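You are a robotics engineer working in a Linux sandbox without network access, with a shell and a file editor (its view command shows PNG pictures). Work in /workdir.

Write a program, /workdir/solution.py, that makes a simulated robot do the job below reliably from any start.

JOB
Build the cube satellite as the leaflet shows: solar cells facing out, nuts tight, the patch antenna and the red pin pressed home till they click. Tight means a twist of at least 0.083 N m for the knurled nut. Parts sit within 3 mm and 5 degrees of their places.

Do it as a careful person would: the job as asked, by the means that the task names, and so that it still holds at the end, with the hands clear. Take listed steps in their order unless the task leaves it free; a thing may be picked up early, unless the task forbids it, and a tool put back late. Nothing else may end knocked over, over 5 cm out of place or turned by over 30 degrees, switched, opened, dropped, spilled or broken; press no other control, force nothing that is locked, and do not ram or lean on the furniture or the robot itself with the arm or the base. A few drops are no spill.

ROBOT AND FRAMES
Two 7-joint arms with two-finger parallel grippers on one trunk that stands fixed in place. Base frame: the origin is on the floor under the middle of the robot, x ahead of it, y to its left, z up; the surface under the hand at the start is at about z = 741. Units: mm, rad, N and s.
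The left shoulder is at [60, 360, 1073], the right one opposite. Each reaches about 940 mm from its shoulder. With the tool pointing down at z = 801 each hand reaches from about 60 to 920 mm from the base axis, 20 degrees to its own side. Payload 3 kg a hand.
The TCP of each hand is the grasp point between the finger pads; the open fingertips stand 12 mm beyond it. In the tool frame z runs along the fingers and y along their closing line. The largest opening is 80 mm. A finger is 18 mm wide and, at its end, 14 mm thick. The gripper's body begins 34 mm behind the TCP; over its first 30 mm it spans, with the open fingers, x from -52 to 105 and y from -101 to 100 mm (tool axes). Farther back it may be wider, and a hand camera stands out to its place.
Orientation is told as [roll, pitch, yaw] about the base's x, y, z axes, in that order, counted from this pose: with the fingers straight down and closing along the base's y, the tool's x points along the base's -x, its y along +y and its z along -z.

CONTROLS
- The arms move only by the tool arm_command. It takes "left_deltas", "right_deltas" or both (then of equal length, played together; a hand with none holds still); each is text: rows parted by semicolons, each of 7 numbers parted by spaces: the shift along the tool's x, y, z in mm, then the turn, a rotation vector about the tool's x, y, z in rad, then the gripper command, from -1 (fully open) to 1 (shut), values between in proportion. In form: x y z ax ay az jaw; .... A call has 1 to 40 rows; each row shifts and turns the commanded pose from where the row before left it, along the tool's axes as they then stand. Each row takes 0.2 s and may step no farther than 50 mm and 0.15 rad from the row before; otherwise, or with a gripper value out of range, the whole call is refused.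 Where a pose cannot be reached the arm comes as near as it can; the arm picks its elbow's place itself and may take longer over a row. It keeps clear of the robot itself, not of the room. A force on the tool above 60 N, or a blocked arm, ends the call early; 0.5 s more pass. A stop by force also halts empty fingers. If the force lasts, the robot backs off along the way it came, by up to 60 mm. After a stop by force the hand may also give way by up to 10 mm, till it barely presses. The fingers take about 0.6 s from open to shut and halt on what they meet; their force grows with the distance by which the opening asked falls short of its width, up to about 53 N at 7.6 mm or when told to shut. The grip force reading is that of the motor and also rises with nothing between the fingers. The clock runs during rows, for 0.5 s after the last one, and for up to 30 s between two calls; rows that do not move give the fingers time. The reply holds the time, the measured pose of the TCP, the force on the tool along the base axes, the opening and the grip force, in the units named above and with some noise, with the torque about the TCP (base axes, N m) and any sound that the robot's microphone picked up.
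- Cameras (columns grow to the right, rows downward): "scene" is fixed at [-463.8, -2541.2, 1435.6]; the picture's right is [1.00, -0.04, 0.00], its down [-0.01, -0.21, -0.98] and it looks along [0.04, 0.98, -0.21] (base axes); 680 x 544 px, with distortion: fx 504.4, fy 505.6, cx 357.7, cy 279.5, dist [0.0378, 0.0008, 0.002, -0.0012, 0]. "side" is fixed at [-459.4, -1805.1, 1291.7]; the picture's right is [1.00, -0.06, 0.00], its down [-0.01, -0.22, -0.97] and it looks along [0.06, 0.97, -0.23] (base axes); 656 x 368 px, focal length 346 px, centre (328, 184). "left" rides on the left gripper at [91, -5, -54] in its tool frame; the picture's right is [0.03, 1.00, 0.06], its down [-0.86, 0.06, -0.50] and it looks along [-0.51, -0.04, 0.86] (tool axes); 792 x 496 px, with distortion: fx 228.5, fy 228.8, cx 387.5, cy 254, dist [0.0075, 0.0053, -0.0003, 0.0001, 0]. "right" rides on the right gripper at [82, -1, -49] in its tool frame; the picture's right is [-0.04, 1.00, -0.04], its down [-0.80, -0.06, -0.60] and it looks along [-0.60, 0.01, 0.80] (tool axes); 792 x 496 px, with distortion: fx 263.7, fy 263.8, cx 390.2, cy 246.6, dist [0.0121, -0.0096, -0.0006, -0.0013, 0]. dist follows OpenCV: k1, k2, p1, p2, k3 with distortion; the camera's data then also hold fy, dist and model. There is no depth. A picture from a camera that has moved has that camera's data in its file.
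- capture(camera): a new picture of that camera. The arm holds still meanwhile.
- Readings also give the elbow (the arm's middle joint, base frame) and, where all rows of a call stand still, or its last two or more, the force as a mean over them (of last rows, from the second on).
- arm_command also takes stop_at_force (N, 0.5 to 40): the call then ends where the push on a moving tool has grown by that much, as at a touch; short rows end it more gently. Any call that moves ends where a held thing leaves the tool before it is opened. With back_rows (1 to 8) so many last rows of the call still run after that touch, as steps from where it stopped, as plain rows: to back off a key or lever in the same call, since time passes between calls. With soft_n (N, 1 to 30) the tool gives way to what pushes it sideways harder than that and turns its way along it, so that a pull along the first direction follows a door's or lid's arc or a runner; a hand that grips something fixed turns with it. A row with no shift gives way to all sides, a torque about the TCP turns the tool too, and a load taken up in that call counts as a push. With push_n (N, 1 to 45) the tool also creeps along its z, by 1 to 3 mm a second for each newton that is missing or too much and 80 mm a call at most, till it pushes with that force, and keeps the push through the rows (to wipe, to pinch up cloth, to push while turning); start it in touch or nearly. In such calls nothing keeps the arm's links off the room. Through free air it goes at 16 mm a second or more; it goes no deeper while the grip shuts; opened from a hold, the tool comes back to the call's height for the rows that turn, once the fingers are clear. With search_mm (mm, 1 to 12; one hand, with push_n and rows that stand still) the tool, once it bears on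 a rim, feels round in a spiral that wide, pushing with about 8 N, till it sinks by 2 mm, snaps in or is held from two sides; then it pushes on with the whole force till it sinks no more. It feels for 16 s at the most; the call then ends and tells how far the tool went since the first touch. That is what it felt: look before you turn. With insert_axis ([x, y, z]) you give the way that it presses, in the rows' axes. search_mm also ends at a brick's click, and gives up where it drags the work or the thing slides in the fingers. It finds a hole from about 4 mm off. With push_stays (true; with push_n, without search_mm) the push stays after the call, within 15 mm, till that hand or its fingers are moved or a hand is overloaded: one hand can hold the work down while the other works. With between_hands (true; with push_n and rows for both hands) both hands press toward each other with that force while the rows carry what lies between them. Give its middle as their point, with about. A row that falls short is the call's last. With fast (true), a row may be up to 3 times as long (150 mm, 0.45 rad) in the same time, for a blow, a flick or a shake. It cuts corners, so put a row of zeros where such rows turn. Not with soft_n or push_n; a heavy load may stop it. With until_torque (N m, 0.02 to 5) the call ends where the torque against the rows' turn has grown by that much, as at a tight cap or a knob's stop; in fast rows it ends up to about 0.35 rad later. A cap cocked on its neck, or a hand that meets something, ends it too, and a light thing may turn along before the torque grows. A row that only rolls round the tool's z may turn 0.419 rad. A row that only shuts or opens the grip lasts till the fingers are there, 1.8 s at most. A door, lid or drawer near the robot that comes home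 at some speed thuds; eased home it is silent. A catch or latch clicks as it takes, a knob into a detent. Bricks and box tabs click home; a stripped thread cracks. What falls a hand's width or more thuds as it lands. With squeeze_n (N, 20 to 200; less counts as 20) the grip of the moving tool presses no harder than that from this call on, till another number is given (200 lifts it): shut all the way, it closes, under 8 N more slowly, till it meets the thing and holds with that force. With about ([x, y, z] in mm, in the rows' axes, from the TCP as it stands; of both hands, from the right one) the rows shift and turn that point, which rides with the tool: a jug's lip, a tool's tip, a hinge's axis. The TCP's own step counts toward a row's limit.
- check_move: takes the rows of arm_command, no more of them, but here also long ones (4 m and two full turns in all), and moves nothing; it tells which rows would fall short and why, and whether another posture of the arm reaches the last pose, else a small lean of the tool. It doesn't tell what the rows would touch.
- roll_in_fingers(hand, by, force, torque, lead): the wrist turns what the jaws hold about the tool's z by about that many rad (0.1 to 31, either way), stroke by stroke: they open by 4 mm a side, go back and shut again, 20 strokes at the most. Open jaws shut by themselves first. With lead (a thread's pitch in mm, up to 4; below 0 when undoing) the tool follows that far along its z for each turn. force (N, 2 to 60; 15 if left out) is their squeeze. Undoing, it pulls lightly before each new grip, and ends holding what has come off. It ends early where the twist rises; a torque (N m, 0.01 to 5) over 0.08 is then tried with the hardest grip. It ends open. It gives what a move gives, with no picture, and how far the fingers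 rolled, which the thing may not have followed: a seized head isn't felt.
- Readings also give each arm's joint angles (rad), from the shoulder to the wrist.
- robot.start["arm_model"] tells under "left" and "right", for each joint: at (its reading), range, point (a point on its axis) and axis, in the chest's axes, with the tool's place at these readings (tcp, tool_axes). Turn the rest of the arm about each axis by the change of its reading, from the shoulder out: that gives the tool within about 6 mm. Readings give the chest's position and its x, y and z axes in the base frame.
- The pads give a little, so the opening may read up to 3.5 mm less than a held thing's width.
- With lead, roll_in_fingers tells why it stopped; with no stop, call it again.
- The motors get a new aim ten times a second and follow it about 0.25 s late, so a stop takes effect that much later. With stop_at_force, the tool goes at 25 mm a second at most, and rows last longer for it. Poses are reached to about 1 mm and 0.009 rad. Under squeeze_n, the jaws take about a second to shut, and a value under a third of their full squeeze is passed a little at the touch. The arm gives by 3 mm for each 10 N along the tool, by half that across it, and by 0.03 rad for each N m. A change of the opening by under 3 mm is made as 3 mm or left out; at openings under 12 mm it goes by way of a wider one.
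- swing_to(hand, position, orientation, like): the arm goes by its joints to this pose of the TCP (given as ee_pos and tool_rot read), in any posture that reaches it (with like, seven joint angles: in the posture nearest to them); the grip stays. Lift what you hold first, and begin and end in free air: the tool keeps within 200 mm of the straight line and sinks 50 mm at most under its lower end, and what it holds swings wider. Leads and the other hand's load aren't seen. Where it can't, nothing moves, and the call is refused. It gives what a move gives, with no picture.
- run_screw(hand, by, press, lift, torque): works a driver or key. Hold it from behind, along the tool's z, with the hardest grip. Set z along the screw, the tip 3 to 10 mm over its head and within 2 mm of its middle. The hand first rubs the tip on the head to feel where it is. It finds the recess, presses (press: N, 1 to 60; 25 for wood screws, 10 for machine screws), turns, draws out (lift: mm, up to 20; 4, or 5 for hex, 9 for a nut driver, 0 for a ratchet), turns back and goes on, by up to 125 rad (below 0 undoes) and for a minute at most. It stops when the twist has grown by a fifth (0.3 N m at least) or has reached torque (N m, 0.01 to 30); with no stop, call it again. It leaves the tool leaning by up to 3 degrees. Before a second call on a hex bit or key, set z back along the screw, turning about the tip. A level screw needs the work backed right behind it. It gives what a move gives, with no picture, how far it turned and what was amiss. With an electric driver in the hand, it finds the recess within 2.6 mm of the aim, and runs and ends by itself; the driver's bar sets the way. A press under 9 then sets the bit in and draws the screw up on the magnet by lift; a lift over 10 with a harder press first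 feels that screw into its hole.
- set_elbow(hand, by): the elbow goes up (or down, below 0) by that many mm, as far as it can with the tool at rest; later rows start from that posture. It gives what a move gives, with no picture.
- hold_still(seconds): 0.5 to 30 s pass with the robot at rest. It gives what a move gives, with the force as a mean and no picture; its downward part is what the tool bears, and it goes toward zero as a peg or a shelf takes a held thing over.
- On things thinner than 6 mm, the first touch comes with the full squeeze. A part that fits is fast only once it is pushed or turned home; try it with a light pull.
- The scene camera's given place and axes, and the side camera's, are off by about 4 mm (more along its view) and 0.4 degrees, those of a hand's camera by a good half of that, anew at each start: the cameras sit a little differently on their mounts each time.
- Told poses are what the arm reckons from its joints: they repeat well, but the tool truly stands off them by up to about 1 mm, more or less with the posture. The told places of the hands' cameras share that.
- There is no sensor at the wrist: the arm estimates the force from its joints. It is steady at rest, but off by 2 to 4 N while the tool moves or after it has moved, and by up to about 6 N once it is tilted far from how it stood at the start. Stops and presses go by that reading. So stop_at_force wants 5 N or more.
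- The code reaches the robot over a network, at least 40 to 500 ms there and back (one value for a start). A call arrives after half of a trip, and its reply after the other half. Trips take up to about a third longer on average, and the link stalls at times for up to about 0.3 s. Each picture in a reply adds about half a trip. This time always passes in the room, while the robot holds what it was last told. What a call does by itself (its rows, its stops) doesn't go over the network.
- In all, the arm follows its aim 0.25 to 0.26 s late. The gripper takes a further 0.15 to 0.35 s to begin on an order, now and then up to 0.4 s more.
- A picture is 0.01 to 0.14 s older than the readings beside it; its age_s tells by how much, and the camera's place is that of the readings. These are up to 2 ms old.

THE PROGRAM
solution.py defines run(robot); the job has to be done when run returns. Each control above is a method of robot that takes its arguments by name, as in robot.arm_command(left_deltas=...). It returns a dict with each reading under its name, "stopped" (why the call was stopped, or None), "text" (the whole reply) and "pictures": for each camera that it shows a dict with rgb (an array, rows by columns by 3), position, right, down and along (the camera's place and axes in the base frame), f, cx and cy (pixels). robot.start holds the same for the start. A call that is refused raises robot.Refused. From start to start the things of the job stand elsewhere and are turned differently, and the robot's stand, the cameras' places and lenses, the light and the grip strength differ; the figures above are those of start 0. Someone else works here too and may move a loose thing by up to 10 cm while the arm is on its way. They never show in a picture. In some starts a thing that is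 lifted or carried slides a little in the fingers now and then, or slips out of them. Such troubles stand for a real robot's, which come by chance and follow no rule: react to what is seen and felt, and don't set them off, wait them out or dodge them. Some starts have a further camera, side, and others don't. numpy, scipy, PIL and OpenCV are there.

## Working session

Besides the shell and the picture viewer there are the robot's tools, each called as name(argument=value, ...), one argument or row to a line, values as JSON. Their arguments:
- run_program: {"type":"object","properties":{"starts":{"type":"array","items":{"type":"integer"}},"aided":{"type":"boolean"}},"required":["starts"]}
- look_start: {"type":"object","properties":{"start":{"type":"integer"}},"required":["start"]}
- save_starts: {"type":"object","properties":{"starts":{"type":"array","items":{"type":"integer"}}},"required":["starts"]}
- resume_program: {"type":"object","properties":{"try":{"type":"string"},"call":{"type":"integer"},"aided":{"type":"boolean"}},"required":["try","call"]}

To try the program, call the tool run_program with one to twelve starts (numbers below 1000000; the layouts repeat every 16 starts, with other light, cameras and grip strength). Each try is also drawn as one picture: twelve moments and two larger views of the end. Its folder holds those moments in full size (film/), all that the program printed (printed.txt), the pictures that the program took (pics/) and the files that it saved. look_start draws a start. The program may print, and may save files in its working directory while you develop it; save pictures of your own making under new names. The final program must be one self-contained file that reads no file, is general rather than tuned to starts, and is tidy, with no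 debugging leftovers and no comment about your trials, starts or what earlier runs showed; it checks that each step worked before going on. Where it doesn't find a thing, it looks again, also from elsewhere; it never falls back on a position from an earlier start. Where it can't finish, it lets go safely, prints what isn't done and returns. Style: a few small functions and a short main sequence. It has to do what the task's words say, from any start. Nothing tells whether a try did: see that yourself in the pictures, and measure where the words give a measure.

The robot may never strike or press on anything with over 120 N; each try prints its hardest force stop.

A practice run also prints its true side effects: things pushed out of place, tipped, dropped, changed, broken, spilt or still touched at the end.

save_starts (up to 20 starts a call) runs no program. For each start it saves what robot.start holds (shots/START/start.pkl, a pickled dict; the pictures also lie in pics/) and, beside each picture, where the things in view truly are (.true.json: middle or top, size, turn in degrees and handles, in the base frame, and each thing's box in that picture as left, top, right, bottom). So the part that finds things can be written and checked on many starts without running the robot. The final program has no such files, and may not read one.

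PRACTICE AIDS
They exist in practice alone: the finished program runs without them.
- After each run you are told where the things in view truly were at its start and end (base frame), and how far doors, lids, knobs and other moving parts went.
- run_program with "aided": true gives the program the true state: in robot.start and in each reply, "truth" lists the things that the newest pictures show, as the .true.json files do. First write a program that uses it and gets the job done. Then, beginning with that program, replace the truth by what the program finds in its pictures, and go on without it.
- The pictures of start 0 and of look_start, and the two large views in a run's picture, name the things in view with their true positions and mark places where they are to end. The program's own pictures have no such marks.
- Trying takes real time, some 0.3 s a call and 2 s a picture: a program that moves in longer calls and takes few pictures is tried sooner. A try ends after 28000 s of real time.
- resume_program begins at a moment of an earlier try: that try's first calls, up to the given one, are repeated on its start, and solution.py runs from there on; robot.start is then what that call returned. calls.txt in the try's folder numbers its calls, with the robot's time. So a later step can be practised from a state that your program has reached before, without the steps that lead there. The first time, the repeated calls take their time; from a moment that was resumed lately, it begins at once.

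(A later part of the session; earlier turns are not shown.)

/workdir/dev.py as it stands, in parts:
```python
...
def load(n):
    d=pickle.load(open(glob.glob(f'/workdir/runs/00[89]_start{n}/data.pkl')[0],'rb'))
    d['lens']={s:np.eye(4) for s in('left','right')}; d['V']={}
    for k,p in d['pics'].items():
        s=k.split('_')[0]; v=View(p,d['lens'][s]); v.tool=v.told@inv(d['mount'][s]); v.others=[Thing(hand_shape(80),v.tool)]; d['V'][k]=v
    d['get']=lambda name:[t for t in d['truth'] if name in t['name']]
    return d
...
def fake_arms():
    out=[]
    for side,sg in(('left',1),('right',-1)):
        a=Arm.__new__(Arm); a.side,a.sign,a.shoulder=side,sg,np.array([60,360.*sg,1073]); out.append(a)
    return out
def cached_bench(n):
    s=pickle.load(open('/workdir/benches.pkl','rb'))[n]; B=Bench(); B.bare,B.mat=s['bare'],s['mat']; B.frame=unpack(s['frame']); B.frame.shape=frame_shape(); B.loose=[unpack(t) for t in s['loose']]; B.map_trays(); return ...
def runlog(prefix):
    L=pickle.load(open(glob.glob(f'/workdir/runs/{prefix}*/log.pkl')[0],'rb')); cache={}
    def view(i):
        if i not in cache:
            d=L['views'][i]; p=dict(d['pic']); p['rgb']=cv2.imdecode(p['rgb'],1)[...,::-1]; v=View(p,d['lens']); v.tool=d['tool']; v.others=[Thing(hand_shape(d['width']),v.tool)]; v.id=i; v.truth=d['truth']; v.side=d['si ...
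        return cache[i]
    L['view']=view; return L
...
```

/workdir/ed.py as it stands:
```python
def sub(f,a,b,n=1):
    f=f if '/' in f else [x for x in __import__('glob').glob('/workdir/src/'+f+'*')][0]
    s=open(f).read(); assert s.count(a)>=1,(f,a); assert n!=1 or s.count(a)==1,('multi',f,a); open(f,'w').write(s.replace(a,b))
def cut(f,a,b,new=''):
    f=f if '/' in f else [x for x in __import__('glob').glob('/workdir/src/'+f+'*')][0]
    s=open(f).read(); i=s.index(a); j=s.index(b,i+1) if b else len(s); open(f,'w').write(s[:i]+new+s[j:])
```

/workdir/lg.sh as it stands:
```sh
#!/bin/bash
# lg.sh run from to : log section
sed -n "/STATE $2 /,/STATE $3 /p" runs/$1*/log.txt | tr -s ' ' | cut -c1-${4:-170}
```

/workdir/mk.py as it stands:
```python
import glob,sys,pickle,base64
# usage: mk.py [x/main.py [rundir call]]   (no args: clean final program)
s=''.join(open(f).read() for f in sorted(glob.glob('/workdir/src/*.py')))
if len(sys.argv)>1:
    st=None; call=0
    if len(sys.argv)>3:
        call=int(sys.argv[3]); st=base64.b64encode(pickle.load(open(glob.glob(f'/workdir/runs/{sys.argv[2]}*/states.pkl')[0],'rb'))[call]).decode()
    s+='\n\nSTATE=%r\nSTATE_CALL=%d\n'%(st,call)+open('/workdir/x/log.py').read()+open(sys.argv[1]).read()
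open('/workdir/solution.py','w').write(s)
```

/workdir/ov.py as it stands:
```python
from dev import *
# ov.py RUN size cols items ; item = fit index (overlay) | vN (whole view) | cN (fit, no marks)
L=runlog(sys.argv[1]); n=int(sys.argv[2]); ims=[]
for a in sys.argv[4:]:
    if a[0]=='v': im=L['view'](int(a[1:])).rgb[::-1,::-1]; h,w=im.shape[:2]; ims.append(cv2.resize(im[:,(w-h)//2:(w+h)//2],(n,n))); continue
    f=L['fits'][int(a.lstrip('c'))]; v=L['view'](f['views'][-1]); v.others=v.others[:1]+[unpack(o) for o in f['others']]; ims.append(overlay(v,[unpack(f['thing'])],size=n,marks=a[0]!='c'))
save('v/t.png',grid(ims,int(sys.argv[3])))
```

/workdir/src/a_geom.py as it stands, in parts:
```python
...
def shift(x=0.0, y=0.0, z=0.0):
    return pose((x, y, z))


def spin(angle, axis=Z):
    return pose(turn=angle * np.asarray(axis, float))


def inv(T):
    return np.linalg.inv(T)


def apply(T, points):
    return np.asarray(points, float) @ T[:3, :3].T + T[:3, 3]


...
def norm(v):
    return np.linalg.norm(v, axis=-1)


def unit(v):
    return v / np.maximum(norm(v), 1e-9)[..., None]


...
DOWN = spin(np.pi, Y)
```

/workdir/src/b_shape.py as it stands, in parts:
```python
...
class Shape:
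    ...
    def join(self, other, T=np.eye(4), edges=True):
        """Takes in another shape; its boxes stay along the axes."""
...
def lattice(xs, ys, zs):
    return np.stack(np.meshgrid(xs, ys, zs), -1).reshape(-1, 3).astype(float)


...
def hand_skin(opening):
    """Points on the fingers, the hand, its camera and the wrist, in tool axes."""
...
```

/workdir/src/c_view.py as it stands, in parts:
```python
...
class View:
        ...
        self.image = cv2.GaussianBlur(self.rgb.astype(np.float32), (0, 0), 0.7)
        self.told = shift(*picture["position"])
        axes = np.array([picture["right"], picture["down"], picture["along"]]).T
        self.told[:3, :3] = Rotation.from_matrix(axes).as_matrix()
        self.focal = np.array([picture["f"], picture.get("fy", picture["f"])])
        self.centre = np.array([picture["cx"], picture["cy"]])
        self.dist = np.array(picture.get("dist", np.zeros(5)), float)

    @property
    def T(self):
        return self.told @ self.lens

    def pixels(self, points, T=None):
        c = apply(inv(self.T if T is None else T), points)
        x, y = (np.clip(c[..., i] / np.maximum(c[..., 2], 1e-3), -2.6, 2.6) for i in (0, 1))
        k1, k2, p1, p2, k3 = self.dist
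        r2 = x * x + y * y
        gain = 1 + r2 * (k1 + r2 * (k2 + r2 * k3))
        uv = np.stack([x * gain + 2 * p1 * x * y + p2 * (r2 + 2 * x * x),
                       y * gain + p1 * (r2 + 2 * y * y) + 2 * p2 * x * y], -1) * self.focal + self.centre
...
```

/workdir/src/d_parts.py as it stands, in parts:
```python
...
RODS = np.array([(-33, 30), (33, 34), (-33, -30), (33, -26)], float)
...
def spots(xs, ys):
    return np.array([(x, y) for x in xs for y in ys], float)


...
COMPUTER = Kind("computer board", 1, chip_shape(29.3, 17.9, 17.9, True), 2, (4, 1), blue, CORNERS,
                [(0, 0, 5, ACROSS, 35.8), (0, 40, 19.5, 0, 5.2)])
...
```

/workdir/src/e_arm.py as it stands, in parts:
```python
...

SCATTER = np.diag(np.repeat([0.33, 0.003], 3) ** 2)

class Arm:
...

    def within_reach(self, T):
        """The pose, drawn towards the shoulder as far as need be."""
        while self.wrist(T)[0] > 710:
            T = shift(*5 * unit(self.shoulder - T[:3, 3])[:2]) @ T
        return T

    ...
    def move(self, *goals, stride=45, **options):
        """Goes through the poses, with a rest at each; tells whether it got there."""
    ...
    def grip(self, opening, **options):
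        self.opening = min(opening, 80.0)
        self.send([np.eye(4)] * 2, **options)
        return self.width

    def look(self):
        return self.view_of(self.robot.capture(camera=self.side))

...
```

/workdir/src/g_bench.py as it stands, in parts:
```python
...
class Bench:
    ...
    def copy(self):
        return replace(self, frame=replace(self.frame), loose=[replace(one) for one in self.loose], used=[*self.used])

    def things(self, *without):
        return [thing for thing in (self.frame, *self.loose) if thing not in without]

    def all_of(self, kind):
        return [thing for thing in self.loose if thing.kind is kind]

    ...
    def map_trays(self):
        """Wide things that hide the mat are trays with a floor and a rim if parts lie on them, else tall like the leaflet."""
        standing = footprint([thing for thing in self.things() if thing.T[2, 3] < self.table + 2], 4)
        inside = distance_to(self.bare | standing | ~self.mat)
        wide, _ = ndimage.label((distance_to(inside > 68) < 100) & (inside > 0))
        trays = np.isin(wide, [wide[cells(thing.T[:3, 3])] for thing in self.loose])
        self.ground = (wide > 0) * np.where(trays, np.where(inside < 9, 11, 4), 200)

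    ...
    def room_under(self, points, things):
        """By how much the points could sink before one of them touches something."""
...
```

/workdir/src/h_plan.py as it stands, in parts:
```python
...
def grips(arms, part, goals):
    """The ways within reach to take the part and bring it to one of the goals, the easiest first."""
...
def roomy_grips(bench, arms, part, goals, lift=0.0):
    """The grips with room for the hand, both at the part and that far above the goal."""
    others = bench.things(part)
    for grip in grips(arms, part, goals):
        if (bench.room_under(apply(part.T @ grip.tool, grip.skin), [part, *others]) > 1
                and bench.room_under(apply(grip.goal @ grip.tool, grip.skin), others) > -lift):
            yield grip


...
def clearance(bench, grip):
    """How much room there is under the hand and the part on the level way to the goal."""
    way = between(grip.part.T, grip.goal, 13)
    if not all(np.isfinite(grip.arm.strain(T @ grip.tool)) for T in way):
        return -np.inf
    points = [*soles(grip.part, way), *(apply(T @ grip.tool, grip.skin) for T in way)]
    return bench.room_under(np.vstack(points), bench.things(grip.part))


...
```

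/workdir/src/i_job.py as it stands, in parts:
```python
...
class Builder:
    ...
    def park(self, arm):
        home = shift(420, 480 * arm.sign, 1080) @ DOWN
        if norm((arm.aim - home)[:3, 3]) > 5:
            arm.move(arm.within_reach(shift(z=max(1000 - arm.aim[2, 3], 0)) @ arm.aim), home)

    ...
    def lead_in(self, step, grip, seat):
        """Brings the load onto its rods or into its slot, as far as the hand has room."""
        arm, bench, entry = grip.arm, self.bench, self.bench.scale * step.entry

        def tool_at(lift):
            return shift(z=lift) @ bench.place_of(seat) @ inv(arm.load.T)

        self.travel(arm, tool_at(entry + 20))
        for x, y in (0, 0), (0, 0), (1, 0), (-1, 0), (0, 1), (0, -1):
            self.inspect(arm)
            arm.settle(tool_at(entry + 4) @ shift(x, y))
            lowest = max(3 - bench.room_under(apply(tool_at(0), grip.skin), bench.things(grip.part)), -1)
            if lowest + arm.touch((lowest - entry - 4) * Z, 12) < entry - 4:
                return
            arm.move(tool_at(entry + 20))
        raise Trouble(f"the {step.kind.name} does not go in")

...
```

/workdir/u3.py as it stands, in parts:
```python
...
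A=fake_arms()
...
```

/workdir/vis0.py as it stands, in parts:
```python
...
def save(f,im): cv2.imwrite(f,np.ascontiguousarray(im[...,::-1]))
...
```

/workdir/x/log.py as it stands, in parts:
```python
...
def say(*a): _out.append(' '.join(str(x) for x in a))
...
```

resume_program(
  try="013_start22",
  call=202,
  aided=true,
)

```text
start 22: the program ran to its end; ended at 530 s after 18 calls; force stops 0; side effects: cube frame is still touched; picture: runs/019_start22/film.png
truly, at the start (base frame, mm): satellite frame middle [688.0, 39.0, 809.0], turned -88.0 degrees; battery board middle [886.0, 323.0, 767.0], turned -74.0 degrees; spacer bar middle [830.0, -350.0, 767.0], turned 102.0 degrees; spacer bar middle [809.0, -387.0, 767.0], turned 66.0 degrees; computer board middle [889.0, 186.0, 767.0], turned -55.0 degrees; spacer bar middle [782.0, -433.0, 767.0], turned -88.0 degrees; spacer bar middle [805.0, -471.0, 767.0], turned -55.0 degrees; radio board middle [747.0, 202.0, 761.0], turned -33.0 degrees; antenna deck middle [764.0, 367.0, 776.0], turned -2.0 degrees; solar panel middle [715.0, -170.0, 798.0], turned -94.0 degrees; solar panel middle [747.0, -172.0, 798.0], turned -94.0 degrees; solar panel middle [780.0, -174.0, 798.0], turned -94.0 degrees; solar panel middle [812.0, -177.0, 798.0], turned -94.0 degrees; knurled nut middle [762.0, -332.0, 762.0], turned -23.0 degrees; knurled nut middle [750.0, -363.0, 762.0], turned 69.0 degrees; knurled nut middle [737.0, -391.0, 762.0], turned 107.0 degrees
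truly, at the end (base frame, mm): satellite frame middle [689.0, 39.0, 809.0], turned -87.0 degrees; antenna deck middle [689.0, 39.0, 850.0], turned -87.0 degrees; solar panel middle [645.0, 37.0, 809.0], turned -87.0 degrees; solar panel middle [691.0, -4.0, 809.0], turned 3.0 degrees; solar panel middle [687.0, 83.0, 809.0], turned -177.0 degrees; knurled nut middle [762.0, -332.0, 762.0], turned -23.0 degrees; knurled nut middle [750.0, -363.0, 762.0], turned 69.0 degrees; knurled nut middle [737.0, -391.0, 762.0], turned 107.0 degrees; knurled nut middle [728.0, -440.0, 762.0], turned -114.0 degrees; patch antenna middle [678.0, -373.0, 759.0], turned 75.0 degrees; safety pin middle [855.0, -23.0, 756.0], turned 2.0 degrees; panel rack middle [740.0, -172.0, 761.0], turned -94.0 degrees; leaflet middle [1081.0, 58.0, 874.0], turned -88.0 degrees; pink kit tray middle [826.0, 269.0, 756.0], turned -97.0 degrees; black kit tray middle [766.0, -393.0, 756.0], turned -111.0 degrees
ep))
    ~~~~~~~~~~~~~^^^^^^^^^^^^^^^^^^^^^^^^^^^^^^^^
  File "solution.py", line 1201, in relocate
    self.take(grip)
    ~~~~~~~~~^^^^^^
  File "solution.py", line 1188, in take
    raise Trouble(f"the {part.kind.name} is not in the fingers")
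<run_path>.Trouble: the red pin is not in the fingers
```

```bash
cd /workdir && cat runs/019*/log.txt | tr -s ' ' | cut -c1-220 | head -40; python3 ov.py 019 450 3 0 v0
```

```text
table 750.1018169985089 0.9259778741587824
#203 r hold {'seconds': 2} [ 418.2 -479. 1079.3] F [-0.3 0.3 1.7] Tz -0.03 w 79.8 0.0 
[0.17, -0.11, -0.03]
#204 r hold {'seconds': 2} [ 418.2 -479. 1079.3] F [-0.3 0.3 1.5] Tz -0.03 w 79.8 0.1 
[0.16, -0.11, -0.03]
#205 r hold {'seconds': 2} [ 418.2 -479. 1079.3] F [-0.3 0.3 1.6] Tz -0.03 w 79.8 0.0 
[0.15, -0.11, -0.03]
#206 r hold {'seconds': 2} [ 418.2 -479. 1079.3] F [-0.3 0.3 1.6] Tz -0.04 w 79.8 0.0 
[0.15, -0.1, -0.04]
#207 r hold {'seconds': 2} [ 418.2 -479. 1079.3] F [-0.4 0.2 1.6] Tz -0.03 w 79.8 0.0 
[0.16, -0.11, -0.03]
#208 r hold {'seconds': 2} [ 418.2 -479. 1079.3] F [-0.3 0.2 1.6] Tz -0.02 w 79.8 0.0 
[0.17, -0.11, -0.02]
#209 r arm_ [ 418.2 -479. 1079.3] F [-0.5 0.3 1.7] Tz -0.03 w 79.8 0.1 
#210 r arm_ [ 418.2 -479. 1079.3] F [-0.3 0.2 1.6] Tz -0.03 w 79.8 0.1 
#211 r arm_ [ 418.2 -479. 1079.3] F [-0.3 0.4 1.6] Tz -0.03 w 79.8 0.1 
#212 r arm_ [ 418.2 -479. 1079.3] F [-0.4 0.2 1.6] Tz -0.03 w 79.8 0.1 
#213 r arm_ [ 418.2 -479. 1079.3] F [-0.5 0.2 1.6] Tz -0.03 w 79.8 0.2 
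#214 r arm_ [ 418.2 -479. 1079.3] F [-0.5 0.2 1.6] Tz -0.03 w 79.8 0.1 
#215 l arm_ [ 420.5 480.8 1079.8] F [-1.3 -0.9 0.6] Tz -0.01 w 80.0 0.1 
#216 r arm_ [851.8 -30.1 809.6] F [-1.3 1.2 2.8] Tz -0.07 w 70.8 0.1 
#217 view 0 right
 fit 0 follow red pin [0] sup 0.55 at [851.38 -29.08 750.04] -88.1 moved [0.41 0.27 0.01] [-0. 0. -0.49]
 fit 1 follow red pin [0] sup 0.56 at [851.39 -29.22 750.04] -88.2 moved [0.55 0.27 0.01] [-0. 0. -0.53]
#218 r arm_ [851.6 -29. 791.8] F [0.4 0.6 1.1] Tz -0.15 w 48.7 0.0 
#219 r arm_ {'stop_at_force': 10} [853.9 -27.4 776.6] F [-1.6 -0.6 1.2] Tz -0.02 w 48.7 0.1 the right forearm leant on something, up to 32 N | hardest press of base, trunk or arm so far: 32 N
#220 r arm_ {'squeeze_n': 200} [854.5 -27. 777.7] F [-1.2 1.1 1.5] Tz -0.15 w 0.0 48.9 the right forearm leant on something, up to 33 N | hardest press of base, trunk or arm so far: 33 N
Traceback (most recent call last):
 File "solution.py", line 1355, in run
 try: main(begin(robot))
 ~~~~^^^^^^^^^^^^^^
 File "solution.py", line 1371, in main
 for step in TOP[-2:]: b.mount(step); keep(b,step.kind.name)
 ~~~~~~~^^^^^^
 File "solution.py", line 1281, in mount
 self.relocate(regrip(bench, self.arms, step))
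 ~~~~~~~~~~~~~^^^^^^^^^^^^^^^^^^^^^^^^^^^^^^^^
 File "solution.py", line 1201, in relocate
 self.take(grip)
 ~~~~~~~~~^^^^^^
```

View /workdir/runs/019_start22/film.png

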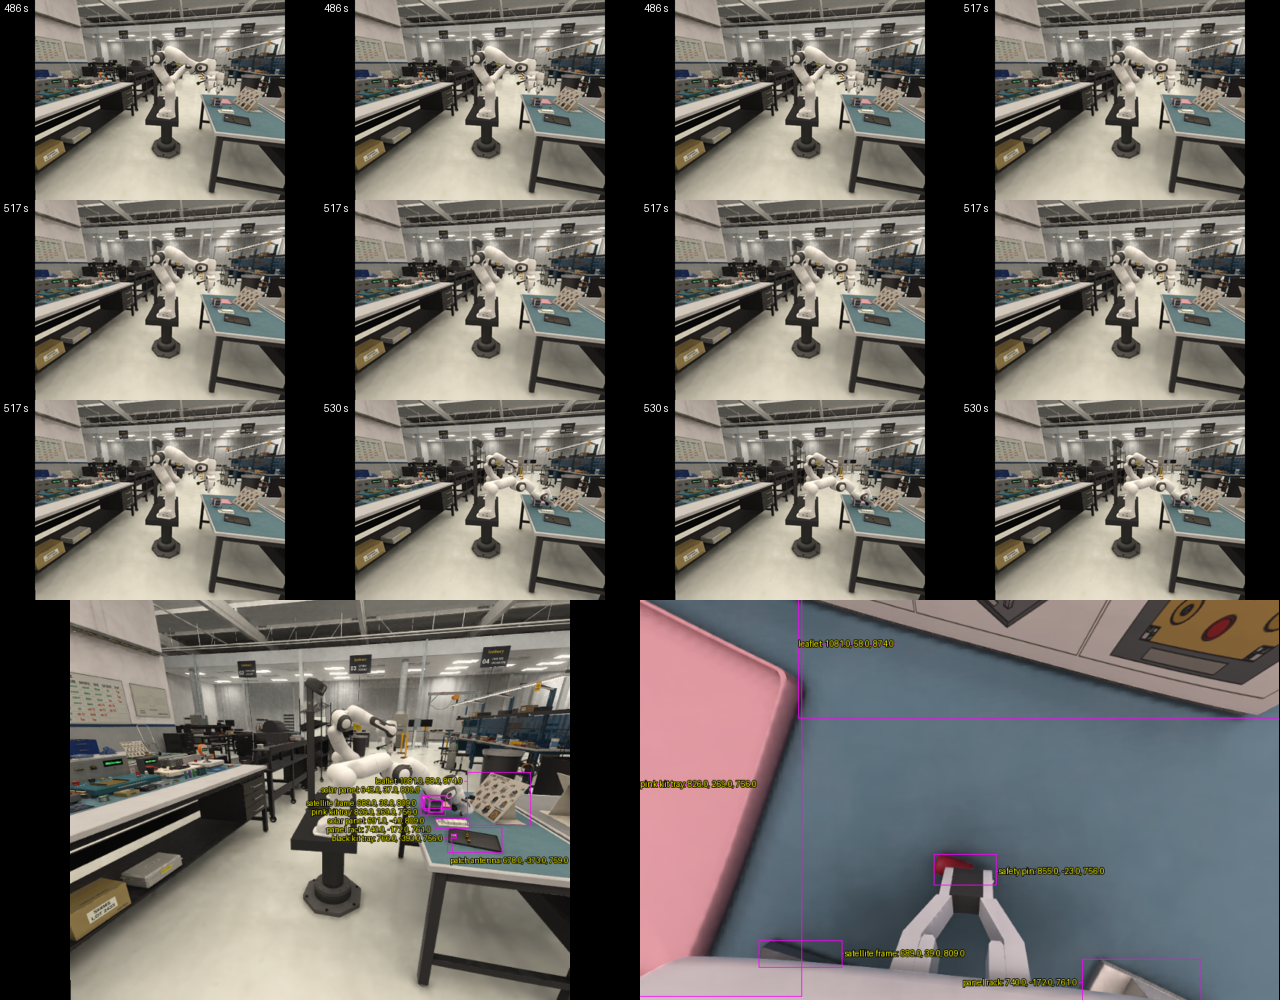

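```bash
cd /workdir && cat > d1.py <<'EOF'
from dev import *
L=runlog('019'); v=L['view'](0); T=v.tool.copy(); T[:3,3]=[853.9,-27.4,776.6]; print(T)
a=fake_arms()[1]; s=apply(inv(T),a.shoulder); u=unit(s*[1,1,0]); W=apply(T,-207*Z+88*u); print('W',W, 'axis',T[:3,:3]@np.cross(Z,u))
F=shift(689,39,750)@spin(np.radians(-87))
for c in spots((-46,46),(-46,46)):
    p=apply(F,[*c,112]); d=p-W; ax=T[:3,:3]@np.cross(Z,u); print(p,'lateral',d@ax,'radial',norm(d-(d@ax)*ax))
st=pickle.load(open('shots/0/start.pkl','rb'))
for side in 'left','right': print(side,[(j['axis'],j['range']) for j in st['arm_model'][side]['joints']] if 'joints' in st['arm_model'][side] else st['arm_model'][side])
ims=[cv2.resize(cv2.imread(f)[...,::-1],None,fx=1,fy=1) for f in sorted(glob.glob('runs/019*/film/*'))[-1:]]
print(ims[0].shape); h,w=ims[0].shape[:2]
save('v/t.png',cv2.resize(ims[0][int(h*.17):int(h*.6),int(w*.45):int(w*.9)],None,fx=4,fy=4,interpolation=cv2.INTER_CUBIC))
EOF
python3 d1.py
```

```text
[[  0.851   0.297   0.432 853.9  ]
 [  0.267  -0.955   0.13  -27.4  ]
 [  0.452   0.005  -0.892 776.6  ]
 [  0.      0.      0.      1.   ]]
W [693.527 -88.653 921.933] axis [-0.406  0.912 -0.063]
[640.656  82.53  862.   ] lateral 181.33194952104213 radial 53.00434451260377
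[732.53   87.344 862.   ] lateral 148.4538338986431 radial 118.53079629197227
[645.47   -9.344 862.   ] lateral 95.6051047927152 radial 55.2351737185372
[737.344  -4.53  862.   ] lateral 62.726989170316195 radial 93.02655170580312
left {'at': [0.32446, -0.10402, 0.0829, 2.22879, 0.01047, 1.01665, 0.40143], 'range': [[-2.86234, 2.86234], [-1.72788, 1.72788], [-2.86234, 2.86234], [0.10472, 3.03687], [-2.86234, 2.86234], [-0.57596, 3.12414], [-3.64774, 2.07694]], 'point': [[60.0, 360.0, 0.0], [60.0, 360.0, 0.0], [28.9, 370.5, 314.3], [104.2, 337.9, 322.8], [444.4, 192.6, 190.8], [444.4, 192.6, 190.8], [525.4, 158.2, 83.8]], 'axis': [[0.0, 0.0, -1.0], [0.3187, 0.9478, 0.0], [0.0985, -0.0331, -0.9946], [0.3958, 0.9183, 0.0086], [-0.7826, 0.3323, 0.5264], [0.3907, 0.9205, -0.0004], [0.0003, 0.0003, 1.0]], 'slides': [False, False, False, False, False, False, False], 'tcp': [525.3, 158.1, -16.2], 'tool_axes': [[-1.0, 0.0, 0.0003], [0.0, 1.0, -0.0003], [-0.0003, -0.0003, -1.0]]}
right {'at': [0.17837, -0.14416, 0.0932, 2.43142, 0.01763, 0.85521, 0.25918], 'range': [[-2.86234, 2.86234], [-1.72788, 1.72788], [-2.86234, 2.86234], [0.10472, 3.03687], [-2.86234, 2.86234], [-0.57596, 3.12414], [-3.64774, 2.07694]], 'point': [[60.0, -360.0, 0.0], [60.0, -360.0, 0.0], [15.3, -368.1, 312.7], [94.0, -346.1, 324.5], [425.8, -256.7, 134.3], [425.8, -256.7, 134.3], [510.7, -234.2, 27.2]], 'axis': [[0.0, 0.0, 1.0], [-0.1774, 0.9841, 0.0], [-0.1414, -0.0255, 0.9896], [-0.2673, 0.9635, -0.0134], [0.7286, 0.193, -0.6572], [-0.2561, 0.9667, 0.0], [-0.0014, -0.0004, -1.0]], 'slides': [False, False, False, False, False, False, False], 'tcp': [510.5, -234.2, -72.8], 'tool_axes': [[-1.0, 0.0003, 0.0014], [0.0003, 1.0, -0.0004], [-0.0014, -0.0004, -1.0]]}
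(400, 640, 3)
```

View /workdir/v/t.png

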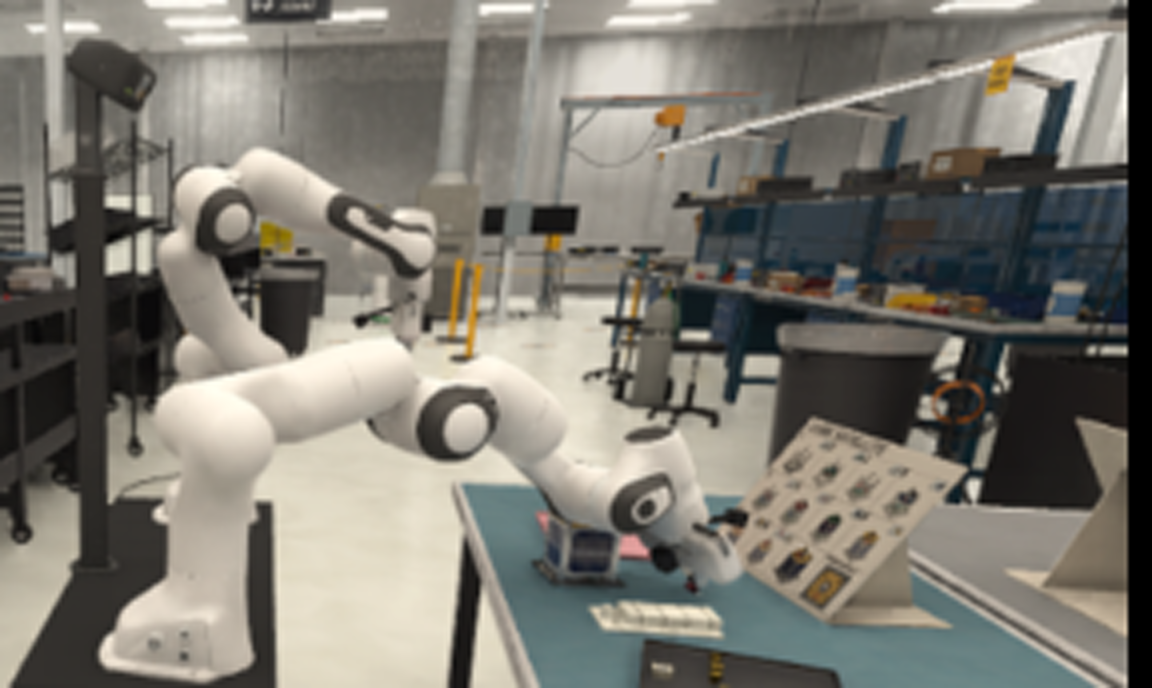

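```bash
cd /workdir && cat > /tmp/e1.py <<'EOF'
import sys; sys.path.insert(0,'/workdir')
from ed import *
sub('e_','''    def within_reach(''','''    def skin(self, T, opening):
        """For a pose of the tool: points on the hand, and under the wrist and the forearm, which bulges inwards."""
        back = unit(apply(inv(T), self.shoulder) * [1, 1, 0])
        wrist = apply(T, 88 * back - 207 * Z)
        axes = [unit(self.shoulder - wrist), self.sign * T[:3, :3] @ np.cross(back, Z), Z]
        return np.vstack([apply(T, hand_skin(opening)), wrist + FOREARM @ axes])

    def within_reach(''')
sub('e_','''SCATTER = ''','''FOREARM = lattice(range(-50, 200, 10), range(-60, 141, 10), [-66])
SCATTER = ''')
sub('h_','''    @property
    def skin(self):
        return hand_skin(self.opening)
''','''    def skin(self, T):
        return self.arm.skin(T @ self.tool, self.opening)
''')
sub('h_','apply(part.T @ grip.tool, grip.skin)','grip.skin(part.T)')
sub('h_','apply(grip.goal @ grip.tool, grip.skin)','grip.skin(grip.goal)')
sub('h_','*(apply(T @ grip.tool, grip.skin) for T in way)','*map(grip.skin, way)')
sub('i_','apply(tool_at(0), grip.skin)','arm.skin(tool_at(0), grip.opening)')
sub('g_','np.where(inside < 9, 11, 4), 200)','np.where(inside < 9, 11, 4), 5 + 1.5 * inside)')
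sub('g_','else tall like the leaflet','else rise like the leaflet')
EOF
python3 /tmp/e1.py; export OMP_NUM_THREADS=1; cat > d1.py <<'EOF'
from dev import *
for a in fake_arms():
    s=a.skin(shift(700,360*a.sign,760)@DOWN,20)[-len(FOREARM):]; print(s.min(0),s.max(0))
EOF
python3 d1.py; (timeout 560 python3 u3.py 0 17 18 19 20 21 22 23 > /tmp/a.txt &  timeout 560 python3 u3.py 24 25 27 28 29 30 31 > /tmp/b.txt; wait); cat /tmp/a.txt /tmp/b.txt
```

```text
[425.409 220.    891.571] [661.103 420.    936.831]
[ 425.409 -420.     891.571] [ 661.103 -220.     936.831]
0 6s [726. 631.] >fra r3 >rac r9 >fra r3 | ba:l11 <rack r9 > r2 re:r13 8s
17 5s [609. 738.] >fra r3 >rac l9 >fra r3 | ba:l9 <rack r11 > l1 re:l14 7s
18 6s [698. 719.] >rac r8 >fra l6 | ba:l13 co:l6 <rack r8 > l1 re:l13 7s
19 6s [645. 748.] >fra l3 >rac r8 >fra l3 | <rack r8 > r5 re:l13 8s
20 5s [626. 712.] >fra l3 >rac r8 | <rack r8 > r1 re:r13 5s
21 6s [644. 728.] >fra l3 >rac r9 >fra l3 | <rack r9 re:r13 7s
22 6s [712. 722.] TROUBLE there is no way to bring the computer board to a better place 6s
23 7s [693. 672.] >fra l3 >rac r11 >fra l3 | <rack r10 > r3 re:r13 9s
24 8s [666. 718.] >red l1 >fra l4 >rac r8 | <rack r8 re:r13 9s
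25 14s [723. 692.] >rac r8 | <rack r8 > l14 re:l13 16s
27 7s [680. 721.] >rac r8 >fra l3 | <rack r8 > l5 re:l13 9s
28 23s [613. 731.] >red r1 >fra l4 >rac r14 >fra l4 | <rack r8 re:l13 25s
29 9s [698. 719.] >rac r8 >fra r3 | <rack r8 > l14 re:l13 15s
30 5s [724. 694.] >red r1 >rac r8 >fra l12 | <rack r8 > r1 re:r13 6s
31 7s [694. 724.] >red l1 >fra r3 >rac r8 | sp:l5 <rack r8 > l2 re:l13 8s
```

```bash
cd /workdir && cat > d1.py <<'EOF'
from u3 import *
B=cached_bench(22); p=B.all_of(COMPUTER)[0]
for g in grips(A,p,[p.T]):
    sk=g.skin(p.T); n=len(FOREARM); T=p.T@g.tool
    print(g.arm.side,'%.1f'%g.cost,T[:3,2],'w',g.width,'ground %.0f'%B.room_under(sk,[]),'self %.0f'%B.room_under(sk,[p]),'hand %.0f'%B.room_under(sk[:-n],B.things()),'arm %.0f'%B.room_under(sk[-n:],B.things()))
EOF
python3 d1.py; grep -c leant runs/01[0-8]*/log.txt
```

```text
left 10.4 [ 0.481  0.338 -0.809] w 33.06260820560239 ground 5 self 3 hand 3 arm -82
left 10.4 [ 0.481  0.338 -0.809] w 33.06260820560239 ground -26 self -26 hand -26 arm -82
left 12.6 [ 0.579  0.407 -0.707] w 33.06260820560239 ground -22 self -22 hand 3 arm -130
left 12.6 [ 0.579  0.407 -0.707] w 33.06260820560239 ground -43 self -43 hand -43 arm -130
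runs/010_start0/log.txt:0
runs/011_start21/log.txt:0
runs/011_start22/log.txt:0
runs/012_start22/log.txt:0
runs/013_start22/log.txt:0
runs/014_start22/log.txt:0
runs/015_start22/log.txt:0
runs/016_start22/log.txt:0
runs/017_start22/log.txt:0
runs/018_start22/log.txt:0
```

```bash
cd /workdir && ./lg.sh 013 step2 step3 | head -14; cat > d1.py <<'EOF'
from u3 import *
L=runlog('013')
f=[f for f in L['fits'] if f['who']=='follow' and 'comp' in f['thing']['kind']][0]; v=L['view'](f['views'][0]); T=shift(z=-45)@v.tool; print(T,v.call)
a=A[0]; s=apply(inv(T),a.shoulder); u=unit(s*[1,1,0]); W=apply(T,-207*Z+88*u); print('W',W, 'axis',T[:3,:3]@np.cross(u,Z))
EOF
python3 d1.py; sed -n 70,80p runs/013*/calls.txt | cut -c1-200
```

```text
=== STATE step2 call 72 t 123.8 181.6 real 157
#73 r arm_ [ 419.7 -480.2 1080.6] F [-0.1 0.9 -0.3] Tz -0.02 w 80.0 0.0 
#74 l arm_ [886.8 183. 819. ] F [ 0.2 0.2 -0.9] Tz 0.04 w 63.4 0.1 
#75 view 25 left
 fit 22 follow computer board [25] sup 0.72 at [888.86 186.69 754.05] -54.8 moved [ 0.4 0.63 -0.01] [-0. -0. -0.11]
 fit 23 follow computer board [25] sup 0.73 at [888.87 186.7 754.06] -54.8 moved [ 0.4 0.64 -0.01] [-0. -0. -0.12]
#76 l arm_ [889.5 187.2 799. ] F [-0.4 1. 0.3] Tz -0.15 w 41.6 0.1 
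#77 l arm_ {'stop_at_force': 10} [888.9 187. 774.1] F [-0.2 0.9 0.3] Tz -0.04 w 41.6 0.0 
#78 l arm_ [888.9 187.1 774. ] F [-0.3 0.8 0.3] Tz -0.03 w 32.5 64.2 
#79 l arm_ [687.9 38.1 908.7] F [-0.5 0.2 -0.5] Tz -0.07 w 32.5 64.0 
#80 view 26 left
 fit 24 inspect computer board [26] sup 0.64 at [687.55 38.05 888.61] -87.5 moved [-0.03 -0.17 -0.06] [-0.02 0.06 -0.12]
 fit 25 follow frame [26] sup 0.87 at [686.98 39.12 750.1 ] -87.9 moved [-0.46 -0.9 -0. ] [ 0. -0. -0.5]
 fit 26 follow frame [26] sup 0.86 at [686.98 39.11 750.1 ] -87.9 moved [-0.46 -0.9 -0. ] [ 0. -0. -0.49]
[[  0.664   0.573   0.48  886.859]
 [  0.466  -0.82    0.334 183.354]
 [  0.585   0.002  -0.811 774.026]
 [  0.      0.      0.      1.   ]] 75
W [716.909 161.983 919.811] axis [-0.356 -0.771 -0.528]
70 179.3 s arm_command
71 181.6 s arm_command
72 182.1 s capture
73 187.0 s arm_command
74 192.5 s arm_command
75 193.0 s capture
76 195.2 s arm_command
77 197.4 s arm_command
78 199.4 s arm_command
79 203.2 s arm_command
80 203.6 s capture
```

```bash
cd /workdir && cat > x/m8.py <<'EOF'
def main(b):
    l,r=b.arms
    for a,o in (l,r),(r,l):
        b.park(o); a.move(shift(760,330*a.sign,1000)@DOWN)
        T=shift(640,-230*a.sign,1150)@spin(a.sign*np.pi/2)@spin(-1.57,Y)@DOWN
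        o.move(shift(600,-300*a.sign,1080)@spin(a.sign*np.pi/2)@DOWN,T); o.look(); say(a.reply[a.side+'_joint angles'],a.reply[a.side+'_elbow'])
        o.move(shift(600,-300*a.sign,1080)@spin(a.sign*np.pi/2)@DOWN)
EOF
python3 mk.py x/m8.py 013 202
```

```text
(no output)
```

resume_program(
  try="013_start22",
  call=202,
)

```text
start 22: the program ran to its end; ended at 515 s after 9 calls; force stops 0; side effects: none; picture: runs/020_start22/film.png
truly, at the start (base frame, mm): satellite frame middle [688.0, 39.0, 809.0], turned -88.0 degrees; battery board middle [886.0, 323.0, 767.0], turned -74.0 degrees; spacer bar middle [830.0, -350.0, 767.0], turned 102.0 degrees; spacer bar middle [809.0, -387.0, 767.0], turned 66.0 degrees; computer board middle [889.0, 186.0, 767.0], turned -55.0 degrees; spacer bar middle [782.0, -433.0, 767.0], turned -88.0 degrees; spacer bar middle [805.0, -471.0, 767.0], turned -55.0 degrees; radio board middle [747.0, 202.0, 761.0], turned -33.0 degrees; antenna deck middle [764.0, 367.0, 776.0], turned -2.0 degrees; solar panel middle [715.0, -170.0, 798.0], turned -94.0 degrees; solar panel middle [747.0, -172.0, 798.0], turned -94.0 degrees; solar panel middle [780.0, -174.0, 798.0], turned -94.0 degrees; solar panel middle [812.0, -177.0, 798.0], turned -94.0 degrees; knurled nut middle [762.0, -332.0, 762.0], turned -23.0 degrees; knurled nut middle [750.0, -363.0, 762.0], turned 69.0 degrees; knurled nut middle [737.0, -391.0, 762.0], turned 107.0 degrees
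truly, at the end (base frame, mm): satellite frame middle [688.0, 39.0, 809.0], turned -87.0 degrees; antenna deck middle [688.0, 39.0, 850.0], turned -87.0 degrees; solar panel middle [645.0, 37.0, 809.0], turned -87.0 degrees; solar panel middle [690.0, -5.0, 809.0], turned 3.0 degrees; solar panel middle [686.0, 82.0, 809.0], turned -177.0 degrees; knurled nut middle [762.0, -332.0, 762.0], turned -23.0 degrees; knurled nut middle [750.0, -363.0, 762.0], turned 69.0 degrees; knurled nut middle [737.0, -391.0, 762.0], turned 107.0 degrees; knurled nut middle [728.0, -440.0, 762.0], turned -114.0 degrees; patch antenna middle [678.0, -373.0, 759.0], turned 75.0 degrees; safety pin middle [851.0, -29.0, 756.0], turned -90.0 degrees; black kit tray middle [766.0, -393.0, 756.0], turned -111.0 degrees; panel rack middle [740.0, -172.0, 761.0], turned -94.0 degrees; pink kit tray middle [826.0, 269.0, 756.0], turned -97.0 degrees
```

```bash
cd /workdir && cat runs/020*/log.txt | tr -s ' ' | cut -c1-150; cat > d1.py <<'EOF'
from dev import *
L=runlog('020'); save('v/t.png',np.hstack([L['view'](i).rgb[::-1,::-1] for i in(0,1)]))
EOF
python3 d1.py
```

```text
#203 l arm_ [760.1 330.4 999.9] F [-0.8 -0.6 1.2] Tz 0.03 w 80.0 0.0 
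#204 r arm_ [ 640.6 -230.6 1149.8] F [ 4.1 0.8 -0.7] Tz 0.22 w 79.8 0.0 
#205 view 0 right
[-0.545, 0.681, 0.78, 1.473, -0.494, 1.192, 0.305] [299.0, 436.9, 1282.1]
#206 r arm_ [ 599.9 -299.3 1080.5] F [-0.4 -0.3 2. ] Tz 0.0 w 79.8 0.1 
#207 l arm_ [ 420. 479.2 1081. ] F [-0.6 -0.7 1.7] Tz 0.02 w 80.0 0.1 
#208 r arm_ [ 759.2 -330.1 999. ] F [1.2 0.4 0.7] Tz -0.12 w 79.8 0.1 
#209 l arm_ [ 641.3 231.2 1148.4] F [0.8 1.5 1.5] Tz -0.38 w 80.0 0.1 
#210 view 1 left
[0.428, 0.59, -0.496, 1.487, 0.297, 1.145, -0.12] [291.0, -297.9, 1295.0]
#211 l arm_ [ 598.4 299.5 1080.7] F [-0.2 -1.3 1.4] Tz 0.02 w 80.0 0.1 
```

View /workdir/v/t.png

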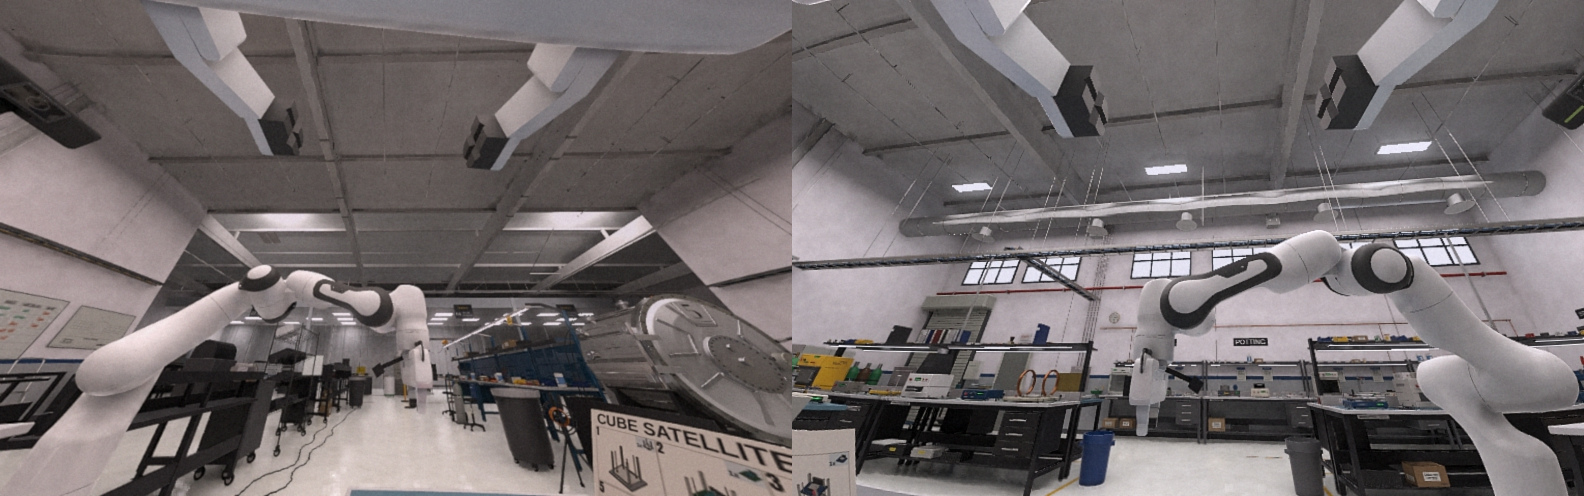

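```bash
cd /workdir && cat > solution.py <<'EOF'
import pickle
def run(robot):
    s=robot.start
    print(s['left_joint angles'],s['left_elbow'],s['left_ee_pos'])
    robot.arm_command(right_deltas=';'.join(['0 0 0 0 0 -0.14 -1']*7+['0 0 0 0 0.14 0 -1']*5+['-20 0 30 0 0 0 -1']*5+['30 0 20 0 0 0 -1']*4))
    pickle.dump([robot.capture(camera=c)['pictures'][c] for c in('right','scene')],open('p.pkl','wb'))
EOF
```

```text
(no output)
```

resume_program(
  try="013_start22",
  call=78,
)

```text
start 22: the program ran to its end; ended at 206 s after 3 calls; force stops 0; side effects: cube computer is still touched; picture: runs/021_start22/film.png
truly, at the start (base frame, mm): satellite frame middle [688.0, 39.0, 809.0], turned -88.0 degrees; battery board middle [886.0, 323.0, 767.0], turned -74.0 degrees; spacer bar middle [830.0, -350.0, 767.0], turned 102.0 degrees; spacer bar middle [809.0, -387.0, 767.0], turned 66.0 degrees; computer board middle [889.0, 186.0, 767.0], turned -55.0 degrees; spacer bar middle [782.0, -433.0, 767.0], turned -88.0 degrees; spacer bar middle [805.0, -471.0, 767.0], turned -55.0 degrees; radio board middle [747.0, 202.0, 761.0], turned -33.0 degrees; antenna deck middle [764.0, 367.0, 776.0], turned -2.0 degrees; solar panel middle [715.0, -170.0, 798.0], turned -94.0 degrees; solar panel middle [747.0, -172.0, 798.0], turned -94.0 degrees; solar panel middle [780.0, -174.0, 798.0], turned -94.0 degrees; solar panel middle [812.0, -177.0, 798.0], turned -94.0 degrees; knurled nut middle [762.0, -332.0, 762.0], turned -23.0 degrees; knurled nut middle [750.0, -363.0, 762.0], turned 69.0 degrees; knurled nut middle [737.0, -391.0, 762.0], turned 107.0 degrees
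truly, at the end (base frame, mm): satellite frame middle [687.0, 39.0, 809.0], turned -88.0 degrees; battery board middle [687.0, 39.0, 784.0], turned -88.0 degrees; spacer bar middle [830.0, -350.0, 767.0], turned 102.0 degrees; spacer bar middle [692.0, 8.0, 785.0], turned -87.0 degrees; computer board middle [888.0, 187.0, 767.0], turned -55.0 degrees; spacer bar middle [686.0, 70.0, 785.0], turned 92.0 degrees; spacer bar middle [805.0, -471.0, 767.0], turned -55.0 degrees; radio board middle [747.0, 202.0, 761.0], turned -33.0 degrees; antenna deck middle [764.0, 367.0, 776.0], turned -2.0 degrees; solar panel middle [715.0, -170.0, 798.0], turned -94.0 degrees; solar panel middle [747.0, -172.0, 798.0], turned -94.0 degrees; solar panel middle [780.0, -174.0, 798.0], turned -94.0 degrees; solar panel middle [812.0, -177.0, 798.0], turned -94.0 degrees; knurled nut middle [762.0, -332.0, 762.0], turned -23.0 degrees; knurled nut middle [750.0, -363.0, 762.0], turned 69.0 degrees; knurled nut middle [737.0, -391.0, 762.0], turned 107.0 degrees
[0.143, 1.337, 0.262, 0.812, -1.058, 0.794, -1.677] [379.0, 292.0, 1069.0] [889.1, 186.9, 774.1]
```

```bash
cd /workdir && cat > d1.py <<'EOF'
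from dev import *
P=pickle.load(open(glob.glob('runs/021*/p.pkl')[0],'rb')); save('v/t.png',np.hstack([P[0]['rgb'][::-1,::-1],cv2.resize(P[1]['rgb'][170:330,420:620],(620,496),interpolation=cv2.INTER_CUBIC)]))
EOF
python3 d1.py
```

```text
(no output)
```

View /workdir/v/t.png

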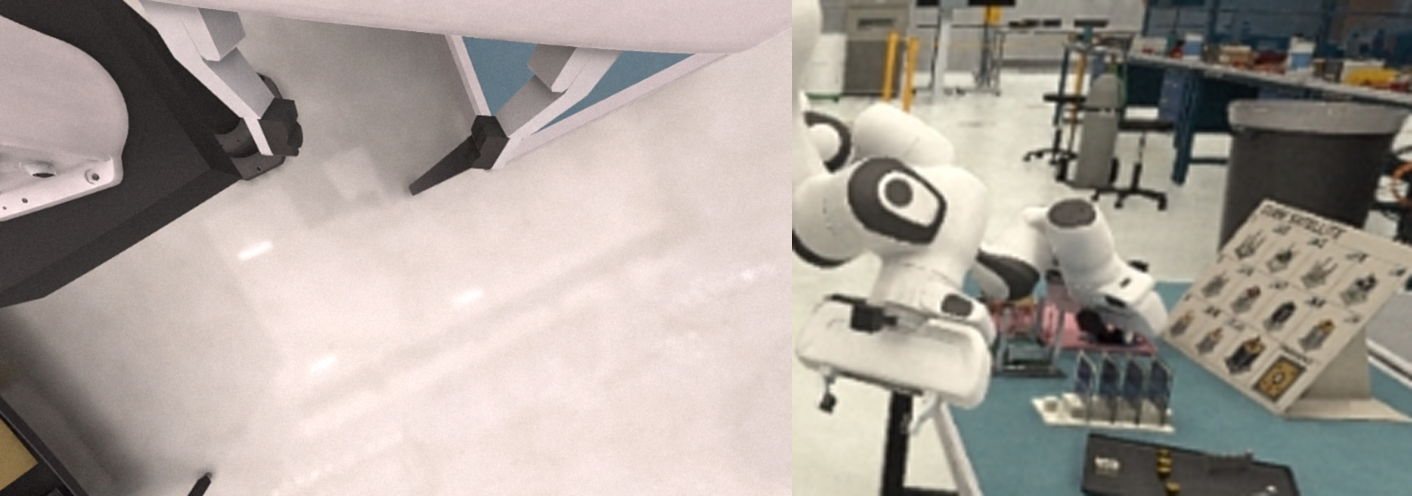

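```bash
cd /workdir && cat >> dev.py <<'EOF'
def fk(side,q,n=0):
    m=pickle.load(open(f'/workdir/shots/{n}/start.pkl','rb'))['arm_model'][side]; T=shift(z=1073); out=[]
    for a,a0,p,ax in zip(q,m['at'],m['point'],m['axis']):
        out.append((apply(T,p),T[:3,:3]@ax)); T=T@shift(*p)@spin(a-a0,unit(np.array(ax)))@shift(*-np.array(p))
    return out,apply(T,m['tcp'])
EOF
cat > d1.py <<'EOF'
from dev import *
J,tcp=fk('left',[0.143, 1.337, 0.262, 0.812, -1.058, 0.794, -1.677]); W,ax=J[5]; al=J[4][1]; print(tcp,W,ax,al)
F=shift(687.5,39,750)@spin(np.radians(-88))
for c in [*np.c_[spots((-46,46),(-46,46)),[112]*4],*np.c_[RODS*.926,[118.5]*4]]:
    p=apply(F,c); d=p-W; print(p,'inward %.0f along %.0f up %.0f'%(-d@ax,d@al,d@np.cross(ax,al)))
EOF
python3 d1.py
```

```text
[888.682 187.186 773.508] [732.48  183.604 935.273] [0.595 0.55  0.586] [-0.796  0.305  0.522]
[639.923  83.367 862.   ] inward 153 along 5 up 22
[731.867  86.577 862.   ] inward 97 along -67 up 30
[643.133  -8.577 862.   ] inward 202 along -26 up 94
[735.077  -5.367 862.   ] inward 145 along -98 up 102
[714.197  70.509 868.5  ] inward 112 along -55 up 45
[720.031   9.559 868.5  ] inward 142 along -78 up 93
[658.67  68.57 868.5 ] inward 146 along -11 up 40
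[664.505   7.62  868.5  ] inward 176 along -34 up 88
```

```bash
cd /workdir && cat > /tmp/e1.py <<'EOF'
import sys; sys.path.insert(0,'/workdir')
from ed import *
cut('e_','    def skin(','    def within_reach(','''    def skin(self, T, opening):
        """For a pose of the tool: points on the hand, and under the forearm, which bulges inwards at the wrist."""
        elbow = self.shoulder
        for _ in range(3):
            back = unit(apply(inv(T), elbow) * [1, 1, 0])
            wrist = apply(T, 88 * back - 207 * Z)
            half = (wrist - self.shoulder) / 2
            elbow = self.shoulder + half + max(360 ** 2 - half @ half, 40 ** 2) ** 0.5 * Z
        along, inward = unit(elbow - wrist), self.sign * T[:3, :3] @ np.cross(back, Z)
        forearm = wrist + FOREARM @ [along, inward, self.sign * np.cross(along, inward)]
        return np.vstack([apply(T, hand_skin(opening)), forearm])

''')
cut('e_','FOREARM = ','SCATTER = ','''FOREARM = np.array([(x, y, -66 + 0.4 * max(y - 100, -x - 10, 0)) for x in range(-60, 200, 10) for y in range(-70, 141, 10)
                    if y < 180 - 0.5 * x])
''')
EOF
python3 /tmp/e1.py; export OMP_NUM_THREADS=1; cat > d1.py <<'EOF'
from u3 import *
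for a in fake_arms():
    s=a.skin(shift(700,360*a.sign,760)@DOWN,20)[-len(FOREARM):]; print(s.min(0),s.max(0))
B=cached_bench(22); p=B.all_of(COMPUTER)[0]
for g in grips(A,p,[p.T])[:1]:
    sk=g.skin(p.T); n=len(FOREARM); print('arm %.0f'%B.room_under(sk[-n:],B.things()))
L=runlog('019'); v=L['view'](0); T=v.tool.copy(); T[:3,3]=[853.9,-27.4,776.6]; print(B.room_under(A[1].skin(T,48)[-n:],B.things()))
EOF
python3 d1.py; (timeout 560 python3 u3.py 0 17 18 19 20 21 22 23 > /tmp/a.txt &  timeout 560 python3 u3.py 24 25 27 28 29 30 31 > /tmp/b.txt; wait); cat /tmp/a.txt /tmp/b.txt
```

```text
[431.295 220.    892.012] [ 621.632  430.    1055.327]
[ 431.295 -430.     892.012] [ 621.632 -220.    1055.327]
arm 33
-11.646688372840455
0 6s [726. 631.] >fra r3 >rac r9 >fra r3 | ba:l11 <rack r9 re:r13 7s
17 5s [609. 738.] >fra r3 >rac l9 >fra r3 | ba:l9 <rack r11 > l1 re:l14 6s
18 6s [698. 719.] >rac r8 >fra l6 | ba:l13 co:l6 <rack r8 > l1 re:l13 7s
19 6s [645. 748.] >fra l3 >rac r8 >fra l3 | <rack r8 > r5 re:l13 8s
20 4s [626. 712.] >fra l3 >rac r8 | <rack r8 > r1 re:r13 5s
21 6s [644. 728.] >fra l3 >rac r9 >fra l3 | <rack r9 re:r13 7s
22 8s [666. 718.] >fra l3 | ba:l5 co:l10 > r10 re:r13 12s
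23 7s [693. 672.] >fra l3 >rac r11 >fra l3 | <rack r10 > r3 re:r13 8s
24 8s [666. 718.] >red l1 >fra l4 >rac r8 | <rack r8 re:r13 8s
25 13s [723. 692.] >rac r8 | <rack r8 > l14 re:l13 16s
27 6s [680. 721.] >rac r8 >fra l3 | <rack r8 > l5 re:l13 8s
28 23s [613. 731.] >red r1 >fra l4 >rac r14 >fra l4 | <rack r8 re:r12 25s
29 9s [698. 719.] >rac r8 >fra r3 | <rack r8 > l14 re:l13 15s
30 5s [724. 694.] >red r1 >rac r8 >fra l12 | <rack r8 > r1 re:r13 5s
31 6s [694. 724.] >red l1 >fra r3 >rac r8 | sp:l5 <rack r8 > l2 re:r13 7s
```

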